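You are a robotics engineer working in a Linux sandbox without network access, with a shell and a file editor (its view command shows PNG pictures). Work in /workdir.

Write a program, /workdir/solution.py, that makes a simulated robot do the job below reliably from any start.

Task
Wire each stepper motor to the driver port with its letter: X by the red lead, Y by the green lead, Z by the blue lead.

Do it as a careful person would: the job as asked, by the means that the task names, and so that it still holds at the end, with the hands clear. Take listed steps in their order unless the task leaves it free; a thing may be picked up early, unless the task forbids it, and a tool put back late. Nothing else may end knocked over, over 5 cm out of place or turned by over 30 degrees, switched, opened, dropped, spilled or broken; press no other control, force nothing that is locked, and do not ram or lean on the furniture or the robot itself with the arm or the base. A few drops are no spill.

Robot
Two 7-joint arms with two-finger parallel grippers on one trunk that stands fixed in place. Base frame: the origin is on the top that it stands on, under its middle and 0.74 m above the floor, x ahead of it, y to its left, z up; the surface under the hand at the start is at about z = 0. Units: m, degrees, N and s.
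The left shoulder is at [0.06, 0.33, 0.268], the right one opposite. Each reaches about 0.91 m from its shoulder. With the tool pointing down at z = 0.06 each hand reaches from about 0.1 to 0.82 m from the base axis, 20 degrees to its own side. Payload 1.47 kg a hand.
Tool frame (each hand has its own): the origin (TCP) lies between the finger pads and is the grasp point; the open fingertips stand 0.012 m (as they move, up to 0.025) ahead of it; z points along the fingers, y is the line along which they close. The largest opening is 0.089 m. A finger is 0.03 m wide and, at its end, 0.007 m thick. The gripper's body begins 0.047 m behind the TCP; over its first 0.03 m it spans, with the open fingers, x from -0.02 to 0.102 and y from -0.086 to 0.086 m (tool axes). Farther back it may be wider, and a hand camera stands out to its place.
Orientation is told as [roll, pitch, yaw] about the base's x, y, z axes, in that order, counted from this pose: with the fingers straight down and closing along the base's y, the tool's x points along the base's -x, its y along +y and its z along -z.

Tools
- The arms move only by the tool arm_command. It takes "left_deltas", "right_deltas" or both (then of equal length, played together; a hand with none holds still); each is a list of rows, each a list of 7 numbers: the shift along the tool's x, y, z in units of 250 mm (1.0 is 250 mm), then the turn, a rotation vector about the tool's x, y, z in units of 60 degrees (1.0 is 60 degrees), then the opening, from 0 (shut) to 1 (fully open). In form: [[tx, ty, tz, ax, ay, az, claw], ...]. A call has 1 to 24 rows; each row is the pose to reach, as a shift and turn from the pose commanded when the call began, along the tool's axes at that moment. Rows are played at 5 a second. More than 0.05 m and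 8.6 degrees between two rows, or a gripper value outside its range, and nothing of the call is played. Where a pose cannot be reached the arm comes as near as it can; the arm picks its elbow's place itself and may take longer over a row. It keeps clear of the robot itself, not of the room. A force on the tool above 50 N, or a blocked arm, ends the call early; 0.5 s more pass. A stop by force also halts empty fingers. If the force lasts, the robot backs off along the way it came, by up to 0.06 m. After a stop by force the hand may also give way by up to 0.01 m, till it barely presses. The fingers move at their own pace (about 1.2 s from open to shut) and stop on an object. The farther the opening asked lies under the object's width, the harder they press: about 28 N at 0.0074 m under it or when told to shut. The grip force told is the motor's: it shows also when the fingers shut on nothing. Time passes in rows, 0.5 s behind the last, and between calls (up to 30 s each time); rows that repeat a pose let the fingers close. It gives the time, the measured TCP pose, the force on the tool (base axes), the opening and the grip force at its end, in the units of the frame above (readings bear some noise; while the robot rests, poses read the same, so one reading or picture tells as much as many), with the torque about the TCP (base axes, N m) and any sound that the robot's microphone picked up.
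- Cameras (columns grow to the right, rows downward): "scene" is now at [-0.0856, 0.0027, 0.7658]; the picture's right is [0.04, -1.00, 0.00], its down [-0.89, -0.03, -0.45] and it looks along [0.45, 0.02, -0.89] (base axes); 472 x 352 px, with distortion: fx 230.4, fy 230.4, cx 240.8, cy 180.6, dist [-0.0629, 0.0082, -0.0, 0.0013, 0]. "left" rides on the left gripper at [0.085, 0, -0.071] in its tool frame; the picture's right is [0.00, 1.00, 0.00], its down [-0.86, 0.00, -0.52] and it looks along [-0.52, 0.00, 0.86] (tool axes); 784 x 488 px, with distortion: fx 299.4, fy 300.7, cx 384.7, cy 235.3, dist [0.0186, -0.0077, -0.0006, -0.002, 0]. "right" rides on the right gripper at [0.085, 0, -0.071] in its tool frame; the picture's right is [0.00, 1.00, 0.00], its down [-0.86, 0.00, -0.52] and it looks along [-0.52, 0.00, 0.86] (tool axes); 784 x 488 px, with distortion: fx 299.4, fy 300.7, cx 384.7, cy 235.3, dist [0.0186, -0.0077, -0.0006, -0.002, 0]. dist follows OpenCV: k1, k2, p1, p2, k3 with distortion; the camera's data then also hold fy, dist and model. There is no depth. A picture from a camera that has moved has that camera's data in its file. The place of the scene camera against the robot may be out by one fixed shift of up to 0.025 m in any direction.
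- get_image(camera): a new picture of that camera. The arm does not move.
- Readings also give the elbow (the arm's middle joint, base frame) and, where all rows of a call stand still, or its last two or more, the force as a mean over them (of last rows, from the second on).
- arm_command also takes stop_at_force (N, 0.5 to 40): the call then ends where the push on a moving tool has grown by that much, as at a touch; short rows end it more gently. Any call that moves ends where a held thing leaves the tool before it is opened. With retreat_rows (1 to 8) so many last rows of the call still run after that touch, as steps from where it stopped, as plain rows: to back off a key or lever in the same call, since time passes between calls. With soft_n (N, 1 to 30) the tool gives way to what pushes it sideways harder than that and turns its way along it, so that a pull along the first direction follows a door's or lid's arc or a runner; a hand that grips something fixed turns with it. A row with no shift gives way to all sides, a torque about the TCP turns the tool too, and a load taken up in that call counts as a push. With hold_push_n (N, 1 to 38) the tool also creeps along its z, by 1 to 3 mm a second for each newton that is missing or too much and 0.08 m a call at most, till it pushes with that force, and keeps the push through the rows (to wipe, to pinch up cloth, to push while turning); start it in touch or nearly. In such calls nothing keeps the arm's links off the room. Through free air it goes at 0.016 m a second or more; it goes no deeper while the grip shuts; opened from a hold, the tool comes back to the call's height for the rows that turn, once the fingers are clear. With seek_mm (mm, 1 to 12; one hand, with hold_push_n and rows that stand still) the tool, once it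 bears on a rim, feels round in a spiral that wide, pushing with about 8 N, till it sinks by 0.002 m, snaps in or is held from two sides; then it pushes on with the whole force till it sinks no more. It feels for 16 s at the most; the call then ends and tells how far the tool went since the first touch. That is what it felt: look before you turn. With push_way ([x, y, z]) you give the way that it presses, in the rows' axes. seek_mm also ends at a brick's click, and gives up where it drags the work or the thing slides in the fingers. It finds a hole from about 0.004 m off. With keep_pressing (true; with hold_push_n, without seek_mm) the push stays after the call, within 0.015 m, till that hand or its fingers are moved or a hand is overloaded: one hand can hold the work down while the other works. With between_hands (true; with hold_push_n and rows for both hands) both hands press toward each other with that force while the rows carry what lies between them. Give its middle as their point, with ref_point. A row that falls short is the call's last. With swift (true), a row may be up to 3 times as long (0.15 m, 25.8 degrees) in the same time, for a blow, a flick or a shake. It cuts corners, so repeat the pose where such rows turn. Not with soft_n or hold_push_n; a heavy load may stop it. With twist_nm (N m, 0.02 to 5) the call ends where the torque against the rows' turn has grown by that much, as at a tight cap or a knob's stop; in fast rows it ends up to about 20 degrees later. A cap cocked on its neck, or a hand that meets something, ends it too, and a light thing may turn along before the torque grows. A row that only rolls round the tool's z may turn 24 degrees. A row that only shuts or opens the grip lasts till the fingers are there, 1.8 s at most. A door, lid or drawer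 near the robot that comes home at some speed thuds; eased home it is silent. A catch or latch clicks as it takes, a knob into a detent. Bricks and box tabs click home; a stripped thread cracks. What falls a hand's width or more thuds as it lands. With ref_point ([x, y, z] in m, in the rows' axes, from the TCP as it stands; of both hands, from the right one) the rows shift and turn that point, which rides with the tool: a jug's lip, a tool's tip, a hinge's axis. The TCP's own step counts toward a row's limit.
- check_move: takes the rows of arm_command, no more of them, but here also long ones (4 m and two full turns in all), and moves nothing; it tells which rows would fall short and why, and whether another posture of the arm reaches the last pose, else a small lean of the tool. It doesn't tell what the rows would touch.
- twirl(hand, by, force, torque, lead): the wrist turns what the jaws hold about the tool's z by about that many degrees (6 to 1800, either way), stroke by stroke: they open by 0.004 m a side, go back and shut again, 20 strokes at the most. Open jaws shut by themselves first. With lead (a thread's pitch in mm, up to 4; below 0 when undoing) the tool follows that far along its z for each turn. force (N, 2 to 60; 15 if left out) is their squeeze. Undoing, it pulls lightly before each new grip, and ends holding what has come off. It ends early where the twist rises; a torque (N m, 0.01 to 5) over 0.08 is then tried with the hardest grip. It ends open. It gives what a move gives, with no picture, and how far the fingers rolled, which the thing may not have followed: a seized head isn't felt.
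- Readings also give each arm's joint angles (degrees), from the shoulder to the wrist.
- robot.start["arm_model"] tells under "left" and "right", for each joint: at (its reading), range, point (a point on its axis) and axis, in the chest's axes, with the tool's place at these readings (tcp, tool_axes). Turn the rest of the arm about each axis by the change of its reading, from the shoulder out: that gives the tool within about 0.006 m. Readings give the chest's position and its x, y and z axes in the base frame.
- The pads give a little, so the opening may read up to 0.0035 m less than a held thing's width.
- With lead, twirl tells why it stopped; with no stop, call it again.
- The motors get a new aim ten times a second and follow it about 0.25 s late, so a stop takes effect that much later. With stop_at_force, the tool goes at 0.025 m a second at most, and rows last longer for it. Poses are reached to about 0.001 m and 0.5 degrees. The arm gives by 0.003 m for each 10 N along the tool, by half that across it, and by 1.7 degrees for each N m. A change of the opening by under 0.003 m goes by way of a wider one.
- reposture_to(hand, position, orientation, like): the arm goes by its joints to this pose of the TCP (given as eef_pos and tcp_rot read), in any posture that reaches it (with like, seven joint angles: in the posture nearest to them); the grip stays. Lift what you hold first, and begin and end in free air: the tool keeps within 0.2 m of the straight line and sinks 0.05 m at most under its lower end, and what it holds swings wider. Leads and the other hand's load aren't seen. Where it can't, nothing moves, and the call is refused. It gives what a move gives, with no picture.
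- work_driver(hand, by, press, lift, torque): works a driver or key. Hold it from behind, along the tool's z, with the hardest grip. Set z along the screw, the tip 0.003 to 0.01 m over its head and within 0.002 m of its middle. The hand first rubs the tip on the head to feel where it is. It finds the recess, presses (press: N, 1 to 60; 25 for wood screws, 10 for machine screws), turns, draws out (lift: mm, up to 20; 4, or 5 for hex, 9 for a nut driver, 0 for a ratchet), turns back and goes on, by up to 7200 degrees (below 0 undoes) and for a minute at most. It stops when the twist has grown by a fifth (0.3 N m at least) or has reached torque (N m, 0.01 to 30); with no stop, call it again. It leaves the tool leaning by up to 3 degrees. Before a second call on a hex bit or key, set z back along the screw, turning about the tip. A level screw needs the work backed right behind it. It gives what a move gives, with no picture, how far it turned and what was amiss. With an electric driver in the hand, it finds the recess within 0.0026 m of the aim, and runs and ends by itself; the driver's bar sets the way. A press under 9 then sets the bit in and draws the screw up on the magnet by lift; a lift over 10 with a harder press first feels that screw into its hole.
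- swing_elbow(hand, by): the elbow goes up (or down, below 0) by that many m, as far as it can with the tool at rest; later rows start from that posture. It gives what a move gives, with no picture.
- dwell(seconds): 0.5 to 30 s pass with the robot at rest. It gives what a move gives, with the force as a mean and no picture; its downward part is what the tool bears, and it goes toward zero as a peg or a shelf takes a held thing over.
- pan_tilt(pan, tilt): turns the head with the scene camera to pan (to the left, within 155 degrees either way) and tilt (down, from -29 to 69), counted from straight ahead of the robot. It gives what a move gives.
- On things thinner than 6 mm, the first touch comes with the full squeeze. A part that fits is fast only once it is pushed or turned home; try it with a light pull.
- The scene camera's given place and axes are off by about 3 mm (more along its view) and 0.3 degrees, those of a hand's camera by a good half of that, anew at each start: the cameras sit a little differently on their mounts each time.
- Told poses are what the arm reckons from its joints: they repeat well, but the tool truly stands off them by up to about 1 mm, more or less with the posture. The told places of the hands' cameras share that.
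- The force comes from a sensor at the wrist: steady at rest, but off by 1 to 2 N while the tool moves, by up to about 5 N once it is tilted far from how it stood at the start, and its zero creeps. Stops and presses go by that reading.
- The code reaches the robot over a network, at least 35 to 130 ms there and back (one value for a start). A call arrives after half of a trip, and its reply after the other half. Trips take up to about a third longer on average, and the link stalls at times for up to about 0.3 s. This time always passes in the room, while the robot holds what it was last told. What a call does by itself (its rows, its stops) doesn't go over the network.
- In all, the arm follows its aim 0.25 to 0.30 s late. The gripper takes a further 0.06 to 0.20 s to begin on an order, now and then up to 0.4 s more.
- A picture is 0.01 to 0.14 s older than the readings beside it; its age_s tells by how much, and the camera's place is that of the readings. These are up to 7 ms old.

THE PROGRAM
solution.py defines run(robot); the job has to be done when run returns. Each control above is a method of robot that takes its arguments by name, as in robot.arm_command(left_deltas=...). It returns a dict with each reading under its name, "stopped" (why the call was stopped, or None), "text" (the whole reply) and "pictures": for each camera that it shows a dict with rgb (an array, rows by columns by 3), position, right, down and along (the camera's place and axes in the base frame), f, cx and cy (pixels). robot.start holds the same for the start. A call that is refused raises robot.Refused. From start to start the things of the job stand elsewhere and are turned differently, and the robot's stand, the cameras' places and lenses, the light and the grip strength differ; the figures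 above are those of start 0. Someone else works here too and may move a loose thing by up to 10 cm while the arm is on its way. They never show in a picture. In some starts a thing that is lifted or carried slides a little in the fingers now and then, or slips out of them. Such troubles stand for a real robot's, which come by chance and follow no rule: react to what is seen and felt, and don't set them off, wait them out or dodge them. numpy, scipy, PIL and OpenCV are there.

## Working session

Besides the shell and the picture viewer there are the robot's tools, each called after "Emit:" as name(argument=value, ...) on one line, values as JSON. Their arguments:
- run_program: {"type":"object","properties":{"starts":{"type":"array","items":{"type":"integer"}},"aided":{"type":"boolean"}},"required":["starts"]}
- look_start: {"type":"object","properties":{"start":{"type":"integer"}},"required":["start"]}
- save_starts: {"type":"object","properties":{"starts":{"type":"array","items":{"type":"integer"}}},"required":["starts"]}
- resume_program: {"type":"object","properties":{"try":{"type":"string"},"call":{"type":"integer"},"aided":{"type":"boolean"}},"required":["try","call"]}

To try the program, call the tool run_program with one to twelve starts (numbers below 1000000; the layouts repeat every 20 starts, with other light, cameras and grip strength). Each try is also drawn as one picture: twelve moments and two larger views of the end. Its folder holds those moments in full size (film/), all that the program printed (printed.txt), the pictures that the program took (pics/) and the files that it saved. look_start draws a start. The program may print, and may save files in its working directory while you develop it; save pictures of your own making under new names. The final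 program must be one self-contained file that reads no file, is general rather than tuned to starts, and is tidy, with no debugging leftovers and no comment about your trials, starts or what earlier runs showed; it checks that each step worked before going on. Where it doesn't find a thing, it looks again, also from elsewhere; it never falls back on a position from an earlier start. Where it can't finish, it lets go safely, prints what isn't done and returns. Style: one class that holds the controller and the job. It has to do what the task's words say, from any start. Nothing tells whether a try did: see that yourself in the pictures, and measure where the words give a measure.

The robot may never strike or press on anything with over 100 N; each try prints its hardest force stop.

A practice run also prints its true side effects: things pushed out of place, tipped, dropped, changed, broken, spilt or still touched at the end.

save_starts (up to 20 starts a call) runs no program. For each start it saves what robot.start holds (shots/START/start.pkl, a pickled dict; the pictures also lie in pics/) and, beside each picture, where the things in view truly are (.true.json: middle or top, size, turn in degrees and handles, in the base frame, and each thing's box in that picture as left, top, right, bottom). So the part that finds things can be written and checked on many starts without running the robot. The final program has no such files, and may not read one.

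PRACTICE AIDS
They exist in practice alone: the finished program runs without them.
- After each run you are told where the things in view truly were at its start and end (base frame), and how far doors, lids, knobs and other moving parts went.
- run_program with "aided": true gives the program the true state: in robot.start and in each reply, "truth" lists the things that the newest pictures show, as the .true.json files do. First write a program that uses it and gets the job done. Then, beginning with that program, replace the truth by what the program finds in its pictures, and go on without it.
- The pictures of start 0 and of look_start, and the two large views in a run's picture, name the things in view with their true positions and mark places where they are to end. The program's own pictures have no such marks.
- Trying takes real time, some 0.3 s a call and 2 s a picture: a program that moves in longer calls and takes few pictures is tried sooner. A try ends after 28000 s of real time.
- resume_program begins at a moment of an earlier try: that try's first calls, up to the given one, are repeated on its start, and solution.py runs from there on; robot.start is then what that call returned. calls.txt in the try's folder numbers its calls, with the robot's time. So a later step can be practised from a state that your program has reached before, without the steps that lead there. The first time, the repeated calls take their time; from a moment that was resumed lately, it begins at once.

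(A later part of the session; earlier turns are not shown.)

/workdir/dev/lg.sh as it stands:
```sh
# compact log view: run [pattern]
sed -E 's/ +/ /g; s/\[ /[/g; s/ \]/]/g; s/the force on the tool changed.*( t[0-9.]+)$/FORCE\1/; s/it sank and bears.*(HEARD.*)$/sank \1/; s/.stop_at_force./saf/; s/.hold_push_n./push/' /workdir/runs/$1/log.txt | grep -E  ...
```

Emit:
run_program(starts=[100,101,102,103,104,105,106,107,108,109,110,111], aided=true)

```text
start 100: the program ran to its end; ended at 434 s after 359 calls; force stops 0; side effects: mt green a is still touched; picture: runs/019_start100/film.png
truly, at the start (base frame, m): red motor lead middle [0.287, -0.31, 0.003]; red plug middle [0.383, -0.227, 0.007], turned -61.0 degrees; red plug middle [0.408, -0.273, 0.007], turned -61.0 degrees; green motor lead middle [0.274, 0.045, 0.036]; green plug middle [0.343, -0.047, 0.007], turned -176.0 degrees; green plug middle [0.29, -0.055, 0.008], turned -173.0 degrees; blue motor lead middle [0.255, 0.358, 0.003]; blue plug middle [0.382, 0.359, 0.007], turned -101.0 degrees; blue plug middle [0.372, 0.308, 0.007], turned -101.0 degrees; stepper driver unit middle [0.287, 0.078, 0.017], turned 91.0 degrees; dry box hood middle [0.235, -0.41, 0.1], turned 165.0 degrees; motor test rig middle [0.198, 0.069, 0.036], turned 89.0 degrees; humidity gauge middle [0.42, -0.415, 0.01], turned 90.0 degrees
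truly, at the end (base frame, m): red motor lead middle [0.287, -0.31, 0.003]; red plug middle [0.383, -0.227, 0.007], turned -61.0 degrees; red plug middle [0.408, -0.273, 0.007], turned -61.0 degrees; green motor lead middle [0.266, 0.028, 0.079]; green plug middle [0.289, 0.066, 0.086], turned 95.0 degrees; green plug middle [0.189, -0.03, 0.046], turned 87.0 degrees; blue motor lead middle [0.255, 0.358, 0.003]; blue plug middle [0.382, 0.359, 0.007], turned -101.0 degrees; blue plug middle [0.372, 0.308, 0.007], turned -101.0 degrees; stepper driver unit middle [0.295, 0.087, 0.017], turned 94.0 degrees; motor test rig middle [0.198, 0.069, 0.036], turned 89.0 degrees; dry box hood middle [0.235, -0.41, 0.1], turned 165.0 degrees; humidity gauge middle [0.42, -0.415, 0.01], turned 90.0 degrees; desiccant pod middle [0.415, -0.505, 0.009], turned 90.0 degrees
Setback: the plug did not snap home.
Setback: the plug did not snap home.
Setback: the plug did not snap home.
Setback: the plug did not snap home.
Setback: the plug did not snap home.
Setback: the plug did not snap home.
Setback: the plug did not snap home.
Setback: the plug did not snap home.
Setback: the plug did not snap home.
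Setback: the plug did not snap home.
Setback: the plug did not snap home.

start 101: the program ran to its end; ended at 371 s after 290 calls; force stops 0; side effects: mt blue a is still touched; mt blue b is still touched; picture: runs/019_start101/film.png
truly, at the start (base frame, m): red motor lead middle [0.303, -0.223, 0.003]; red plug middle [0.43, -0.228, 0.007], turned -104.0 degrees; red plug middle [0.417, -0.279, 0.007], turned -104.0 degrees; green motor lead middle [0.343, 0.016, 0.003]; green plug middle [0.366, -0.094, 0.007], turned -160.0 degrees; green plug middle [0.317, -0.111, 0.007], turned -160.0 degrees; blue motor lead middle [0.267, 0.407, 0.003]; blue plug middle [0.389, 0.371, 0.007], turned -118.0 degrees; blue plug middle [0.364, 0.325, 0.007], turned -118.0 degrees; humidity gauge middle [0.42, -0.415, 0.01], turned 90.0 degrees; dry box hood middle [0.235, -0.41, 0.1], turned 165.0 degrees; stepper driver unit middle [0.286, 0.043, 0.017], turned 87.0 degrees; motor test rig middle [0.198, 0.056, 0.036], turned 90.0 degrees; desiccant pod middle [0.415, -0.505, 0.009], turned 90.0 degrees
truly, at the end (base frame, m): red motor lead middle [0.303, -0.223, 0.003]; red plug middle [0.43, -0.228, 0.007], turned -104.0 degrees; red plug middle [0.417, -0.279, 0.007], turned -104.0 degrees; green motor lead middle [0.343, 0.016, 0.003]; green plug middle [0.366, -0.094, 0.007], turned -160.0 degrees; green plug middle [0.317, -0.111, 0.007], turned -160.0 degrees; blue motor lead middle [0.288, 0.029, 0.201]; blue plug middle [0.353, -0.075, 0.127], turned 50.0 degrees; blue plug middle [0.198, 0.088, 0.089], turned 90.0 degrees; motor test rig middle [0.205, 0.06, 0.036], turned 90.0 degrees; stepper driver unit middle [0.286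, 0.043, 0.017], turned 87.0 degrees; dry box hood middle [0.235, -0.41, 0.1], turned 165.0 degrees; humidity gauge middle [0.42, -0.415, 0.01], turned 90.0 degrees; desiccant pod middle [0.415, -0.505, 0.009], turned 90.0 degrees
Setback: the plug did not snap home.
Setback: the plug did not snap home.
Setback: the plug did not snap home.
Setback: the plug did not snap home.
Setback: the plug did not snap home.
Setback: the plug did not snap home.
Setback: the plug did not snap home.
Setback: the plug did not snap home.

start 102: the program ran to its end; ended at 719 s after 769 calls; force stops 0; side effects: mt red a is still touched; picture: runs/019_start102/film.png
truly, at the start (base frame, m): red motor lead middle [0.184, -0.162, 0.003]; red plug middle [0.306, -0.196, 0.007], turned -117.0 degrees; red plug middle [0.282, -0.242, 0.007], turned -117.0 degrees; green motor lead middle [0.404, 0.192, 0.003]; green plug middle [0.416, 0.064, 0.007], turned 174.0 degrees; green plug middle [0.364, 0.071, 0.007], turned 174.0 degrees; blue motor lead middle [0.308, 0.323, 0.003]; blue plug middle [0.437, 0.302, 0.007], turned -110.0 degrees; blue plug middle [0.404, 0.239, 0.007], turned -118.0 degrees; stepper driver unit middle [0.297, 0.076, 0.017], turned 93.0 degrees; motor test rig middle [0.195, 0.076, 0.036], turned 87.0 degrees; dry box hood middle [0.235, -0.41, 0.1], turned 165.0 degrees; humidity gauge middle [0.42, -0.415, 0.01], turned 90.0 degrees
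truly, at the end (base frame, m): red motor lead middle [0.453, 0.087, 0.344]; red plug middle [0.401, 0.126, 0.477], turned 170.0 degrees; red plug middle [0.501, 0.092, 0.143], turned 150.0 degrees; green motor lead middle [0.276, 0.013, 0.084]; green plug middle [0.291, 0.055, 0.039], turned 93.0 degrees; green plug middle [0.183, -0.021, 0.046], turned 87.0 degrees; blue motor lead middle [0.231, 0.029, 0.07]; blue plug middle [0.19, 0.103, 0.047], turned 87.0 degrees; blue plug middle [0.289, 0.097, 0.04], turned -88.0 degrees; stepper driver unit middle [0.297, 0.076, 0.017], turned 93.0 degrees; motor test rig middle [0.195, 0.076, 0.036], turned 87.0 degrees; dry box hood middle [0.235, -0.41, 0.1], turned 165.0 degrees
Setback: a plug sits badly in the fingers.
Setback: the blue plug is not where it was expected.
Setback: a plug sits badly in the fingers.
Setback: the red plug is not where it was expected.
Setback: a plug sits badly in the fingers.
Setback: the red plug is not where it was expected.
Setback: the red plug is not where it was expected.
Setback: a plug sits badly in the fingers.
Setback: a plug sits badly in the fingers.
Setback: a plug slipped out of the fingers.
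Setback: a move was stopped.

start 103: the program ran to its end; ended at 567 s after 598 calls; force stops 1, the hardest at 214 N; side effects: none; picture: runs/019_start103/film.png
truly, at the start (base frame, m): red motor lead middle [0.256, -0.129, 0.003]; red plug middle [0.383, -0.1, 0.007], turned -108.0 degrees; red plug middle [0.367, -0.149, 0.007], turned -108.0 degrees; green motor lead middle [0.396, 0.091, 0.003]; green plug middle [0.456, -0.021, 0.007], turned -164.0 degrees; green plug middle [0.406, -0.036, 0.007], turned -164.0 degrees; blue motor lead middle [0.333, 0.349, 0.003]; blue plug middle [0.455, 0.313, 0.007], turned -118.0 degrees; blue plug middle [0.43, 0.267, 0.007], turned -118.0 degrees; stepper driver unit middle [0.297, 0.081, 0.017], turned 93.0 degrees; motor test rig middle [0.194, 0.076, 0.036], turned 87.0 degrees; dry box hood middle [0.235, -0.41, 0.1], turned 165.0 degrees; humidity gauge middle [0.42, -0.415, 0.01], turned 90.0 degrees
truly, at the end (base frame, m): red motor lead middle [0.256, -0.135, 0.003]; red plug middle [0.38, -0.139, 0.007], turned -125.0 degrees; red plug middle [0.367, -0.15, 0.007], turned -109.0 degrees; green motor lead middle [0.201, 0.059, 0.13]; green plug middle [0.182, -0.021, 0.046], turned 87.0 degrees; green plug middle [0.291, 0.057, 0.041], turned 93.0 degrees; blue motor lead middle [0.273, 0.086, 0.062]; blue plug middle [0.189, 0.103, 0.047], turned 87.0 degrees; blue plug middle [0.288, 0.099, 0.04], turned 94.0 degrees; stepper driver unit middle [0.296, 0.079, 0.017], turned 94.0 degrees; dry box hood middle [0.235, -0.41, 0.1], turned 165.0 degrees; humidity gauge middle [0.42, -0.415, 0.01], turned 90.0 degrees; motor test rig middle [0.194, 0.076, 0.036], turned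 87.0 degrees
Setback: the blue plug is not where it was expected.
Setback: a plug slipped out of the fingers.
Setback: a plug sits badly in the fingers.
Setback: the green plug is not where it was expected.
Setback: a plug sits badly in the fingers.
Setback: the plug did not snap home.
Setback: no red plug lies free.
Setback: no red plug lies free.
Setback: no red plug lies free.
Setback: no red plug lies free.
Setback: no red plug lies free.
Setback: no red plug lies free.
Setback: no red plug lies free.
Setback: no red plug lies free.

start 104: the program ran to its end; ended at 868 s after 835 calls; force stops 0; side effects: mt red b is still touched; picture: runs/019_start104/film.png
truly, at the start (base frame, m): red motor lead middle [0.201, -0.167, 0.003]; red plug middle [0.326, -0.203, 0.007], turned -126.0 degrees; red plug middle [0.295, -0.245, 0.007], turned -126.0 degrees; green motor lead middle [0.387, 0.099, 0.003]; green plug middle [0.453, -0.009, 0.007], turned -160.0 degrees; green plug middle [0.404, -0.027, 0.007], turned -160.0 degrees; blue motor lead middle [0.269, 0.273, 0.003]; blue plug middle [0.374, 0.298, 0.007], turned -64.0 degrees; blue plug middle [0.397, 0.251, 0.007], turned -64.0 degrees; stepper driver unit middle [0.29, 0.065, 0.017], turned 90.0 degrees; dry box hood middle [0.235, -0.41, 0.1], turned 165.0 degrees; humidity gauge middle [0.42, -0.415, 0.01], turned 90.0 degrees; motor test rig middle [0.189, 0.073, 0.036], turned 85.0 degrees
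truly, at the end (base frame, m): red motor lead middle [0.391, 0.083, 0.337]; red plug middle [0.394, 0.034, 0.147], turned -55.0 degrees; red plug middle [0.459, 0.112, 0.47], turned 121.0 degrees; green motor lead middle [0.262, 0.003, 0.075]; green plug middle [0.28, 0.047, 0.041], turned 91.0 degrees; green plug middle [0.173, -0.023, 0.046], turned 85.0 degrees; blue motor lead middle [0.238, 0.053, 0.065]; blue plug middle [0.185, 0.101, 0.047], turned 84.0 degrees; blue plug middle [0.282, 0.089, 0.04], turned 89.0 degrees; stepper driver unit middle [0.288, 0.068, 0.017], turned 89.0 degrees; motor test rig middle [0.189, 0.073, 0.036], turned 85.0 degrees
Setback: the plug did not snap home.
Setback: the plug did not snap home.
Setback: the plug did not snap home.
Setback: the plug did not snap home.
Setback: the hanging plug would not sit in the fingers.
Setback: the hanging plug would not sit in the fingers.
Setback: the hanging plug would not sit in the fingers.
Setback: the hanging plug would not sit in the fingers.
Setback: the hanging plug would not sit in the fingers.
Setback: the hanging plug would not sit in the fingers.
Setback: the hanging plug would not sit in the fingers.
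Setback: the hanging plug would not sit in the fingers.

start 105: the program ran to its end; ended at 592 s after 556 calls; force stops 0; side effects: mt green b is still touched; mt green is still touched; picture: runs/019_start105/film.png
truly, at the start (base frame, m): red motor lead middle [0.237, -0.21, 0.003]; red plug middle [0.352, -0.157, 0.007], turned -77.0 degrees; red plug middle [0.364, -0.207, 0.007], turned -77.0 degrees; green motor lead middle [0.381, 0.027, 0.003]; green plug middle [0.441, -0.074, 0.007], turned -147.0 degrees; green plug middle [0.398, -0.102, 0.007], turned -147.0 degrees; blue motor lead middle [0.274, 0.246, 0.003]; blue plug middle [0.369, 0.262, 0.007], turned -58.0 degrees; blue plug middle [0.396, 0.218, 0.007], turned -58.0 degrees; stepper driver unit middle [0.304, 0.057, 0.017], turned 84.0 degrees; dry box hood middle [0.235, -0.41, 0.1], turned 165.0 degrees; motor test rig middle [0.205, 0.054, 0.036], turned 91.0 degrees; humidity gauge middle [0.42, -0.415, 0.01], turned 90.0 degrees
truly, at the end (base frame, m): red motor lead middle [0.237, -0.21, 0.003]; red plug middle [0.352, -0.157, 0.007], turned -77.0 degrees; red plug middle [0.364, -0.207, 0.007], turned -77.0 degrees; green motor lead middle [0.425, -0.042, 0.333]; green plug middle [0.381, 0.041, 0.239], turned -130.0 degrees; green plug middle [0.415, -0.054, 0.245], turned 44.0 degrees; blue motor lead middle [0.25, 0.011, 0.077]; blue plug middle [0.3, 0.079, 0.04], turned 84.0 degrees; blue plug middle [0.197, 0.081, 0.047], turned 90.0 degrees; stepper driver unit middle [0.304, 0.057, 0.017], turned 84.0 degrees; motor test rig middle [0.205, 0.054, 0.036], turned 91.0 degrees; dry box hood middle [0.235, -0.41, 0.1], turned 165.0 degrees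; humidity gauge middle [0.42, -0.415, 0.01], turned 90.0 degrees
Setback: the hanging plug would not sit in the fingers.
Setback: the green plug is not where it was expected.
Setback: the green plug is not where it was expected.
Setback: the green plug is not where it was expected.
Setback: the green plug is not where it was expected.
Setback: the green plug is not where it was expected.
Setback: the green plug is not where it was expected.
Setback: a plug slipped out of the fingers.

start 106: the program ran to its end; ended at 435 s after 455 calls; force stops 0; side effects: mt green b is still touched; picture: runs/019_start106/film.png
truly, at the start (base frame, m): red motor lead middle [0.179, -0.205, 0.003]; red plug middle [0.303, -0.182, 0.007], turned -91.0 degrees; red plug middle [0.302, -0.234, 0.007], turned -91.0 degrees; green motor lead middle [0.459, 0.059, 0.003]; green plug middle [0.43, -0.065, 0.007], turned 155.0 degrees; green plug middle [0.383, -0.043, 0.007], turned 155.0 degrees; blue motor lead middle [0.293, 0.261, 0.003]; blue plug middle [0.413, 0.266, 0.007], turned -88.0 degrees; blue plug middle [0.415, 0.214, 0.007], turned -88.0 degrees; stepper driver unit middle [0.296, 0.065, 0.017], turned 89.0 degrees; motor test rig middle [0.193, 0.065, 0.036], turned 85.0 degrees; dry box hood middle [0.235, -0.41, 0.1], turned 165.0 degrees; humidity gauge middle [0.42, -0.415, 0.01], turned 90.0 degrees
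truly, at the end (base frame, m): red motor lead middle [0.179, -0.205, 0.003]; red plug middle [0.303, -0.182, 0.007], turned -91.0 degrees; red plug middle [0.302, -0.234, 0.007], turned -91.0 degrees; green motor lead middle [0.235, -0.029, 0.18]; green plug middle [0.178, -0.032, 0.046], turned 85.0 degrees; green plug middle [0.292, 0.044, 0.103], turned 90.0 degrees; blue motor lead middle [0.269, 0.076, 0.063]; blue plug middle [0.188, 0.092, 0.046], turned 86.0 degrees; blue plug middle [0.289, 0.086, 0.039], turned 89.0 degrees; stepper driver unit middle [0.296, 0.065, 0.017], turned 89.0 degrees; motor test rig middle [0.193, 0.065, 0.036], turned 85.0 degrees; dry box hood middle [0.235, -0.41, 0.1], turned 165.0 degrees; humidity gauge middle [0.42, -0.415, 0.01], turned 90.0 degrees; desiccant pod middle [0.415, -0.505, 0.009], turned 90.0 degrees
Setback: a plug sits badly in the fingers.
Setback: the driver's Y label is not where it was.
Setback: the driver's Y label is not where it was.
Setback: the driver's Y label is not where it was.
Setback: the driver's Y label is not where it was.
Setback: the driver's Y label is not where it was.
Setback: the driver's Y label is not where it was.
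Setback: the driver's Y label is not where it was.
Setback: the driver's Y label is not where it was.

start 107: the program ran to its end; ended at 437 s after 459 calls; force stops 0; side effects: mt green b is still touched; mt green is still touched; picture: runs/019_start107/film.png
truly, at the start (base frame, m): red motor lead middle [0.297, -0.155, 0.003]; red plug middle [0.425, -0.142, 0.007], turned -102.0 degrees; red plug middle [0.415, -0.193, 0.007], turned -102.0 degrees; green motor lead middle [0.377, 0.064, 0.003]; green plug middle [0.43, -0.039, 0.007], turned -148.0 degrees; green plug middle [0.386, -0.067, 0.007], turned -148.0 degrees; blue motor lead middle [0.29, 0.292, 0.003]; blue plug middle [0.4, 0.341, 0.007], turned -67.0 degrees; blue plug middle [0.42, 0.293, 0.007], turned -67.0 degrees; stepper driver unit middle [0.307, 0.076, 0.017], turned 85.0 degrees; dry box hood middle [0.235, -0.41, 0.1], turned 165.0 degrees; humidity gauge middle [0.42, -0.415, 0.01], turned 90.0 degrees; motor test rig middle [0.199, 0.068, 0.036], turned 90.0 degrees; desiccant pod middle [0.415, -0.505, 0.009], turned 90.0 degrees
truly, at the end (base frame, m): red motor lead middle [0.297, -0.155, 0.003]; red plug middle [0.425, -0.142, 0.007], turned -102.0 degrees; red plug middle [0.415, -0.193, 0.007], turned -102.0 degrees; green motor lead middle [0.412, -0.05, 0.553]; green plug middle [0.445, -0.045, 0.379], turned 60.0 degrees; green plug middle [0.346, -0.081, 0.551], turned -40.0 degrees; blue motor lead middle [0.274, 0.12, 0.061]; blue plug middle [0.302, 0.097, 0.04], turned 84.0 degrees; blue plug middle [0.192, 0.095, 0.046], turned 90.0 degrees; stepper driver unit middle [0.307, 0.076, 0.017], turned 85.0 degrees; motor test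 rig middle [0.199, 0.068, 0.036], turned 90.0 degrees
Setback: the green plug is not where it was expected.
Setback: the green plug is not where it was expected.
Setback: the green plug is not where it was expected.
Setback: a plug sits badly in the fingers.
Setback: a plug slipped out of the fingers.
Setback: the green plug is not where it was expected.
Setback: the green plug is not where it was expected.
Setback: the green plug is not where it was expected.

start 108: the program ran to its end; ended at 587 s after 471 calls; force stops 0; side effects: mt green b is still touched; picture: runs/019_start108/film.png
truly, at the start (base frame, m): red motor lead middle [0.261, -0.198, 0.003]; red plug middle [0.351, -0.109, 0.007], turned -57.0 degrees; red plug middle [0.379, -0.152, 0.007], turned -57.0 degrees; green motor lead middle [0.493, 0.203, 0.003]; green plug middle [0.464, 0.079, 0.007], turned 155.0 degrees; green plug middle [0.417, 0.101, 0.007], turned 155.0 degrees; blue motor lead middle [0.29, 0.292, 0.003]; blue plug middle [0.415, 0.312, 0.007], turned -93.0 degrees; blue plug middle [0.412, 0.26, 0.007], turned -93.0 degrees; stepper driver unit middle [0.29, 0.065, 0.017], turned 90.0 degrees; motor test rig middle [0.198, 0.047, 0.036], turned 88.0 degrees; dry box hood middle [0.235, -0.41, 0.1], turned 165.0 degrees; humidity gauge middle [0.42, -0.415, 0.01], turned 90.0 degrees
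truly, at the end (base frame, m): red motor lead middle [0.261, -0.198, 0.003]; red plug middle [0.351, -0.109, 0.007], turned -57.0 degrees; red plug middle [0.379, -0.152, 0.007], turned -57.0 degrees; green motor lead middle [0.241, -0.012, 0.173]; green plug middle [0.187, -0.051, 0.046], turned 87.0 degrees; green plug middle [0.283, 0.062, 0.079], turned 86.0 degrees; blue motor lead middle [0.24, 0.136, 0.056]; blue plug middle [0.283, 0.104, 0.04], turned 85.0 degrees; blue plug middle [0.192, 0.074, 0.046], turned 87.0 degrees; stepper driver unit middle [0.289, 0.083, 0.017], turned 86.0 degrees; motor test rig middle [0.198, 0.047, 0.036], turned 88.0 degrees; dry box hood middle [0.235, -0.41, 0.1], turned 165.0 degrees; humidity gauge middle [0.42, -0.415, 0.01], turned 90.0 degrees; desiccant pod middle [0.415, -0.505, 0.009], turned 90.0 degrees
Setback: the plug did not snap home.
Setback: the plug did not snap home.
Setback: the plug did not snap home.
Setback: the plug did not snap home.
Setback: the plug did not snap home.
Setback: the plug did not snap home.
Setback: the plug did not snap home.
Setback: the plug did not snap home.

start 109: the program ran to its end; ended at 304 s after 274 calls; force stops 0; side effects: mt blue a is still touched; mt blue b is still touched; mt blue is still touched; picture: runs/019_start109/film.png
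truly, at the start (base frame, m): red motor lead middle [0.184, -0.237, 0.003]; red plug middle [0.311, -0.238, 0.007], turned -102.0 degrees; red plug middle [0.3, -0.289, 0.007], turned -102.0 degrees; green motor lead middle [0.483, 0.092, 0.003]; green plug middle [0.46, -0.033, 0.007], turned 158.0 degrees; green plug middle [0.412, -0.013, 0.007], turned 158.0 degrees; blue motor lead middle [0.333, 0.249, 0.003]; blue plug middle [0.437, 0.321, 0.007], turned -67.0 degrees; blue plug middle [0.457, 0.273, 0.007], turned -67.0 degrees; stepper driver unit middle [0.29, 0.064, 0.017], turned 87.0 degrees; dry box hood middle [0.235, -0.41, 0.1], turned 165.0 degrees; motor test rig middle [0.183, 0.066, 0.036], turned 93.0 degrees; humidity gauge middle [0.42, -0.415, 0.01], turned 90.0 degrees
truly, at the end (base frame, m): red motor lead middle [0.184, -0.237, 0.003]; red plug middle [0.311, -0.238, 0.007], turned -102.0 degrees; red plug middle [0.3, -0.289, 0.007], turned -102.0 degrees; green motor lead middle [0.483, 0.092, 0.003]; green plug middle [0.46, -0.033, 0.007], turned 158.0 degrees; green plug middle [0.412, -0.013, 0.007], turned 158.0 degrees; blue motor lead middle [0.29, 0.011, 0.116]; blue plug middle [0.176, 0.093, 0.088], turned 92.0 degrees; blue plug middle [0.359, -0.068, 0.131], turned 50.0 degrees; motor test rig middle [0.183, 0.066, 0.036], turned 93.0 degrees; stepper driver unit middle [0.29, 0.064, 0.017], turned 87.0 degrees; dry box hood middle [0.235, -0.41, 0.1], turned 165.0 degrees; humidity gauge middle [0.42, -0.415, 0.01], turned 90.0 degrees
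Setback: the blue plug is not where it was expected.
Setback: the plug did not snap home.
Setback: the plug did not snap home.
Setback: the plug did not snap home.
Setback: the plug did not snap home.
Setback: the plug did not snap home.
Setback: the plug did not snap home.
Setback: the plug did not snap home.

start 110: the program ran to its end; ended at 371 s after 390 calls; force stops 0; side effects: mt green a is still touched; picture: runs/019_start110/film.png
truly, at the start (base frame, m): red motor lead middle [0.302, -0.168, 0.003]; red plug middle [0.426, -0.195, 0.007], turned -114.0 degrees; red plug middle [0.405, -0.243, 0.007], turned -114.0 degrees; green motor lead middle [0.386, 0.181, 0.003]; green plug middle [0.461, 0.079, 0.007], turned -155.0 degrees; green plug middle [0.414, 0.057, 0.007], turned -155.0 degrees; blue motor lead middle [0.257, 0.294, 0.003]; blue plug middle [0.36, 0.34, 0.007], turned -58.0 degrees; blue plug middle [0.388, 0.296, 0.007], turned -58.0 degrees; stepper driver unit middle [0.293, 0.084, 0.017], turned 95.0 degrees; motor test rig middle [0.196, 0.077, 0.036], turned 89.0 degrees; dry box hood middle [0.235, -0.41, 0.1], turned 165.0 degrees; humidity gauge middle [0.42, -0.415, 0.01], turned 90.0 degrees
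truly, at the end (base frame, m): red motor lead middle [0.302, -0.168, 0.003]; red plug middle [0.426, -0.195, 0.007], turned -114.0 degrees; red plug middle [0.405, -0.243, 0.007], turned -114.0 degrees; green motor lead middle [0.274, 0.016, 0.09]; green plug middle [0.292, 0.064, 0.097], turned 96.0 degrees; green plug middle [0.186, -0.02, 0.046], turned 89.0 degrees; blue motor lead middle [0.267, 0.092, 0.063]; blue plug middle [0.19, 0.104, 0.046], turned 89.0 degrees; blue plug middle [0.284, 0.105, 0.04], turned 95.0 degrees; stepper driver unit middle [0.293, 0.084, 0.017], turned 95.0 degrees; motor test rig middle [0.196, 0.077, 0.036], turned 89.0 degrees; dry box hood middle [0.235, -0.41, 0.1], turned 165.0 degrees; humidity gauge middle [0.42, -0.415, 0.01], turned 90.0 degrees; desiccant pod middle [0.415, -0.505, 0.009], turned 90.0 degrees
Setback: the driver's Y label is not where it was.
Setback: the driver's Y label is not where it was.
Setback: the driver's Y label is not where it was.
Setback: the driver's Y label is not where it was.
Setback: the driver's Y label is not where it was.
Setback: the driver's Y label is not where it was.
Setback: the driver's Y label is not where it was.
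Setback: the driver's Y label is not where it was.

start 111: the program ran to its end; ended at 773 s after 665 calls; force stops 0; side effects: mt red a is still touched; mt red b is still touched; picture: runs/019_start111/film.png
truly, at the start (base frame, m): red motor lead middle [0.326, -0.18, 0.003]; red plug middle [0.439, -0.123, 0.007], turned -75.0 degrees; red plug middle [0.452, -0.174, 0.007], turned -75.0 degrees; green motor lead middle [0.411, 0.088, 0.003]; green plug middle [0.444, -0.035, 0.007], turned -177.0 degrees; green plug middle [0.392, -0.038, 0.007], turned -177.0 degrees; blue motor lead middle [0.262, 0.264, 0.003]; blue plug middle [0.367, 0.254, 0.007], turned -80.0 degrees; blue plug middle [0.376, 0.203, 0.007], turned -80.0 degrees; stepper driver unit middle [0.306, 0.082, 0.017], turned 96.0 degrees; motor test rig middle [0.207, 0.073, 0.036], turned 90.0 degrees; dry box hood middle [0.235, -0.41, 0.1], turned 165.0 degrees; humidity gauge middle [0.42, -0.415, 0.01], turned 90.0 degrees
truly, at the end (base frame, m): red motor lead middle [0.253, 0.131, 0.146]; red plug middle [0.374, 0.064, 0.13], turned 50.0 degrees; red plug middle [0.206, 0.226, 0.085], turned 91.0 degrees; green motor lead middle [0.284, 0.019, 0.07]; green plug middle [0.301, 0.06, 0.04], turned 95.0 degrees; green plug middle [0.2, -0.024, 0.047], turned 88.0 degrees; blue motor lead middle [0.226, 0.034, 0.066]; blue plug middle [0.2, 0.101, 0.046], turned 90.0 degrees; blue plug middle [0.297, 0.102, 0.04], turned 95.0 degrees; stepper driver unit middle [0.306, 0.082, 0.017], turned 96.0 degrees; motor test rig middle [0.207, 0.074, 0.036], turned 90.0 degrees
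Setback: a plug sits badly in the fingers.
Setback: the plug did not snap home.
Setback: the plug did not snap home.
Setback: the plug did not snap home.
Setback: the plug did not snap home.
Setback: the plug did not snap home.
Setback: the plug did not snap home.
Setback: the plug did not snap home.
```

```bash
cd /workdir; grep -n -i "force on the tool\|above 50\|blocked" runs/019_start103/log.txt | grep -v stop_at_force | cut -c1-330; echo; sh dev/lg.sh 019_start103 '.' 240 | grep -v PIC | grep -B22 -A6 -m1 'slipped'
```

```text
353:373 catch>mind_elbow swing_elbow l [399.5 215.9 418.6] [ 0 40 65] F[ 0.   0.3 -0.7] g15.6 j[-101   37  121  107    9   93  -89] s46  stopped (right hand): the force on the tool passed its limit at 214 N (the readings are fr  t350.3

 find_plugs [390. -65.2 135.7] a[18.4 1.6 -98.3] w[84.1 -52. 14.9] m0.035
249 catch l [459.7 80.1 230.5] [0 65 50] F[-0.6 -0.4 -0.4] g32.0 j[-49 52 75 104 12 77 -107] s51 t234.8
251 catch>present r [396.8 4.9 573.1] [0 45 -140] F[0.2 0.3 -1.] g14.8 j[-87 30 151 103 -33 62 25] s29 t236.1
252 catch>present>mind_elbow swing_elbow r [396.2 5.2 572.5] [0 45 -140] F[-0.3 -0.3 -0.9] g14.8 j[-73 35 145 102 -43 67 31] s41 t237.2
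253 catch>present dwell t239.7
255 catch l [379.7 73. 195.2] [-16 58 35] F[-0.3 -0.5 -0.2] g32.0 j[-64 46 85 129 12 61 -117] s48 t240.9
 true [([0.384, -0.046, 0.142], 140.0, 9)]
 held right true-believed(tool mm) [-3. -0. 0.7] tilt 137 believed 46.4
258 catch l [478.6 -12.1 214.4] [-16 58 35] F[0.2 -0.2 0.] g32.0 j[-35 53 72 100 9 65 -109] s51 t242.6
 true [([0.384, -0.046, 0.142], 140.0, 9)]
 held right true-believed(tool mm) [-3.1 -0. 0.7] tilt 137 believed 46.4
261 catch l [413. 9.6 190.5] [-16 58 35] F[-0.6 -0.3 -0.1] g32.0 j[-47 49 78 119 11 57 -114] s49 t243.9
 true [([0.384, -0.046, 0.142], 140.0, 9)]
 held right true-believed(tool mm) [-3. -0. 0.7] tilt 137 believed 46.4
 find_plugs [382.6 -46.2 136.] a[13.2 -6.9 -98.9] w[-70.9 69. -14.3] m0.029
264 catch l [406.1 -14.5 176.4] [-18 62 30] F[-0.3 0. -0.4] g32.0 j[-40 54 74 115 11 58 -115] s52 t246.1
266 catch l [387.9 -34.5 164.2] [-18 62 30] F[-0.2 -0.1 -0.4] g32.0 j[-38 55 74 118 11 54 -115] s53 t247.4
267 catch>close_on>set_fingers l [387.7 -34.6 164.1] [-18 62 30] F[-0.2 0. -0.2] g15.2 j[-38 55 74 118 11 54 -115] s53 t249.0
269 catch r [383.8 -20.1 553.2] [0 45 -90] F[-0.3 0.1 0.1] g15.2 j[-52 56 133 97 -31 77 -16] s84 | l [392.9 -24.4 193.3] [0 65 50] F[-0.4 0.2 -0.3] g15.2 j[-41 52 76 117 16 58 -107] s51 t251.0
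270 catch>mind_elbow swing_elbow r [384.2 -20.1 553.1] [0 45 -90] F[-0.5 0. -0.3] g15.2 j[-78 36 133 99 0 69 -37] s49 t252.3
272 catch r [400.5 -179.1 419.] [0 40 -65] F[0.3 0.2 -0.4] g15.2 j[-80 56 122 108 -9 89 -67] s73 | l [420. 140.1 249.6] [0 65 45] F[-0.2 0.1 -0.3] g12.5 j[-60 49 80 109 11 87 -110] s50 t254.8
273 catch>mind_elbow swing_elbow r [400.6 -179.9 420.2] [0 40 -65] F[0. -0.1 -0.6] g14.8 j[-97 37 121 108 9 89 -85] s46 t255.9
!!!! Setback: a plug slipped out of the fingers.
275 catch>hang>travel l [399.2 329.9 315.6] [1 37 48] F[-0.1 0. -0.4] g32.0 j[-99 36 104 108 -2 101 -117] s44 t257.9
277 catch>hang>travel l [381.2 520.6 379.9] [0 10 50] F[-0.3 0. -0.1] g32.0 j[-120 41 119 100 -27 107 -129] s55 t259.8
278 catch>hang>travel>mind_elbow swing_elbow l [381.4 520.3 379.6] [0 10 50] F[-0.3 0.3 -0.1] g32.0 j[-125 36 119 100 -23 104 -133] s48 t260.7
280 catch>hang>travel r [381.5 -19.4 572.7] [0 45 -80] F[-0.1 0.2 -1.] g14.8 j[-91 21 132 88 22 82 -58] s29 t262.8
281 catch>hang>travel>mind_elbow swing_elbow r [381.5 -20. 572.1] [0 45 -80] F[0.1 0.2 -0.4] g14.8 j[-78 28 127 88 12 80 -52] s41 t263.9
283 catch>hang r [394.7 -23. 573.5] [-1 45 -130] F[-0.7 -0.3 -0.6] g15.2 j[-111 30 161 106 -9 57 0] s20 t265.9
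```

```bash
cd /workdir; for s in 101 109; do echo == $s; sh dev/lg.sh 019_start$s '.' 210 | grep -v 'PIC\|find_row' | sed -E 's/ j\[[^]]*\]//g' | grep -B26 -m1 'did not snap'; done
```

```text
== 101
 find_plugs [382.2 -39. 131.2] a[73.8 -42. -52.9] w[9.3 83.9 -53.6] m0.048
124 catch l [379.6 -7.8 178.9] [-33 11 -14] F[0. 0.1 0.5] g32.0 s47 t132.8
126 catch l [371.1 -22.8 154.5] [-33 12 -14] F[-0.2 0. 0.2] g32.0 s46 t134.0
127 catch>close_on>set_fingers l [371.2 -22.8 154.6] [-33 12 -14] F[-0.3 0.1 0.4] g14.8 s46 t135.6
129 catch r [383.9 -118.8 471.7] [0 10 -90] F[0.1 0.3 -0.2] g14.8 s96 | l [392.9 -25.4 192.5] [0 65 50] F[0.1 0.2 0.2] g15.2 s51 t138.3
130 catch>mind_elbow swing_elbow r [384.4 -119.1 471.1] [0 10 -90] F[0.3 0.3 -0.2] g14.8 s47 t139.7
132 catch r [399.1 -179.6 420.] [0 40 -65] F[0.4 0.2 -0.3] g15.2 s85 | l [419.5 140.3 251.] [0 65 45] F[0.2 0. 0.4] g14.8 s52 t142.0
133 catch>mind_elbow swing_elbow r [399.5 -180. 420.2] [0 40 -65] F[0.2 0. -0.4] g15.2 s46 t143.3
135 catch r [420.5 -59.6 250.5] [0 65 -45] F[0.2 0. -0.1] g15.2 s52 t145.9
137 insert>approach r [362.1 -88.6 149.5] [0 65 -40] F[0.2 -0.2 0.] g15.2 s51 | l [362.5 103.2 149.7] [0 65 25] F[0.1 0.4 0.1] g14.8 s54 t147.6
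 held right true-believed(tool mm) [-0.3 0.1 0.8] tilt 1 believed 0.3
 held left true-believed(tool mm) [4.9 0.2 -5.8] tilt 0 believed 0.3
 held right true-believed(tool mm) [-0.3 0.1 0.8] tilt 1 believed 0.3
 held left true-believed(tool mm) [4.9 0.2 -5.8] tilt 0 believed 0.3
 held_plug_shift 1.1
 held_plug_shift 1.0
141 insert l [202.1 81.6 122.9] [0 65 1] F[-0.2 0.3 0.] g14.8 s55 t150.6
 held right true-believed(tool mm) [-0.9 0.3 0.2] tilt 1 believed 0.4
 held left true-believed(tool mm) [4.1 0.5 -7.1] tilt 0 believed 0.1
 held_plug_shift -0.6
 find_label [1.1 1.4 0.] s0.91 X0.67 Y0.68 Z0.90
144 insert>push_home l [203.8 83.2 89.2] [0 65 0] F[0.2 0.3 0.2] g14.8 s55 {saf: 8} t152.8
146 insert>push_home l [201.9 83.1 67.1] [0 65 0] F[-1. 0.4 0.9] g14.8 s55 {saf: 5} stopped in row 12 (left hand): FORCE t156.1
147 insert>push_home l [202.2 82.6 63.9] [0 66 1] F[-1.2 2.5 16.5] g14.8 s55 {push: 16} t158.4
148 insert>push_home l [202.5 85. 64.2] [3 65 2] F[-10.5 10.2 6.4] g14.8 s55 {push: 16, 'seek_mm': 4} t175.2
150 insert l [209.2 81.7 103.2] [1 63 1] F[0.2 0.3 -0.2] g14.8 s54 t176.6
!!!! Setback: the plug did not snap home.
== 109
 find_plugs [390. -51.1 134.] a[69.7 -48.9 -52.5] w[34.5 87. -35.2] m0.062
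130 catch l [392. -23.4 183.3] [-32 11 -26] F[-0.5 -0.7 0.2] g32.0 s47 t124.6
132 catch l [381.8 -33. 157.2] [-32 11 -26] F[-0.1 -0.3 -0.2] g32.0 s46 t125.8
133 catch>close_on>set_fingers l [381.8 -33. 157.2] [-32 11 -26] F[-0.1 -0.2 -0.3] g15.0 s46 t127.4
135 catch r [384.5 -119.3 469.9] [0 10 -90] F[0.3 -0.2 -0.4] g15.0 s84 | l [393.9 -25.7 193.3] [0 65 50] F[-0.1 0.3 -0.6] g15.0 s48 t130.0
136 catch>mind_elbow swing_elbow r [384.5 -119. 470.3] [0 10 -90] F[-0.2 -0.5 -0.6] g15.0 s47 t131.3
138 catch r [400. -179.6 419.8] [0 40 -65] F[0. -0.4 -2.9] g15.3 s86 | l [418.7 140.5 250.1] [1 65 46] F[0. -0.5 -0.5] g15.0 s47 t133.6
139 catch>mind_elbow swing_elbow r [399.9 -180.1 419.9] [0 40 -65] F[-0.1 -0.1 -2.5] g15.3 s47 t134.9
141 catch r [420.8 -60.2 249.8] [0 65 -45] F[-0.3 -0.3 -4.] g15.3 s52 t137.3
143 insert>approach r [367.4 -77.6 150.] [0 65 -40] F[-1.4 -0.3 -4.2] g15.3 s51 | l [367.7 112.3 149.7] [-1 65 24] F[0.1 0.2 -0.6] g15.0 s50 t138.9
 held right true-believed(tool mm) [3. 0.5 -1.5] tilt 1 believed 0.4
 held left true-believed(tool mm) [9.9 0.3 -7.7] tilt 1 believed 3.0
 held right true-believed(tool mm) [3. 0.5 -1.5] tilt 1 believed 0.4
 held left true-believed(tool mm) [9.9 0.3 -7.7] tilt 1 believed 3.0
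 held_plug_shift 2.1
 held_plug_shift 0.5
147 insert l [190.1 91.6 122.9] [1 68 4] F[0.3 -0.3 -0.6] g15.0 s51 t142.2
 held right true-believed(tool mm) [2.4 0.4 -2.2] tilt 1 believed 0.5
 held left true-believed(tool mm) [8.3 -0.2 -9.4] tilt 2 believed 0.4
 held_plug_shift -0.1
 find_label [0.5 1.8 0.] s0.90 X0.66 Y0.63 Z0.92
150 insert>push_home l [191. 93.3 88.9] [0 68 2] F[0.1 -0.4 -0.5] g15.0 s52 {saf: 8} t144.3
152 insert>push_home l [191.2 93.5 68.9] [0 68 2] F[0.1 -0.1 1.] g15.0 s52 {saf: 5} stopped in row 12 (left hand): FORCE t147.5
153 insert>push_home l [191.3 92.9 68.7] [-1 68 2] F[0.7 -0.3 13.2] g15.0 s52 {push: 16} t149.6
154 insert>push_home l [186.5 93.3 63.5] [0 68 3] F[0.4 -0.2 0.6] g15.0 s52 {push: 16, 'seek_mm': 4} stopped in row 8 (left hand): it sank and bears again, or is held from two sides;
156 insert l [186.6 93.7 103.] [0 68 3] F[0. -0.7 -0.9] g15.0 s52 t156.8
!!!! Setback: the plug did not snap home.
```

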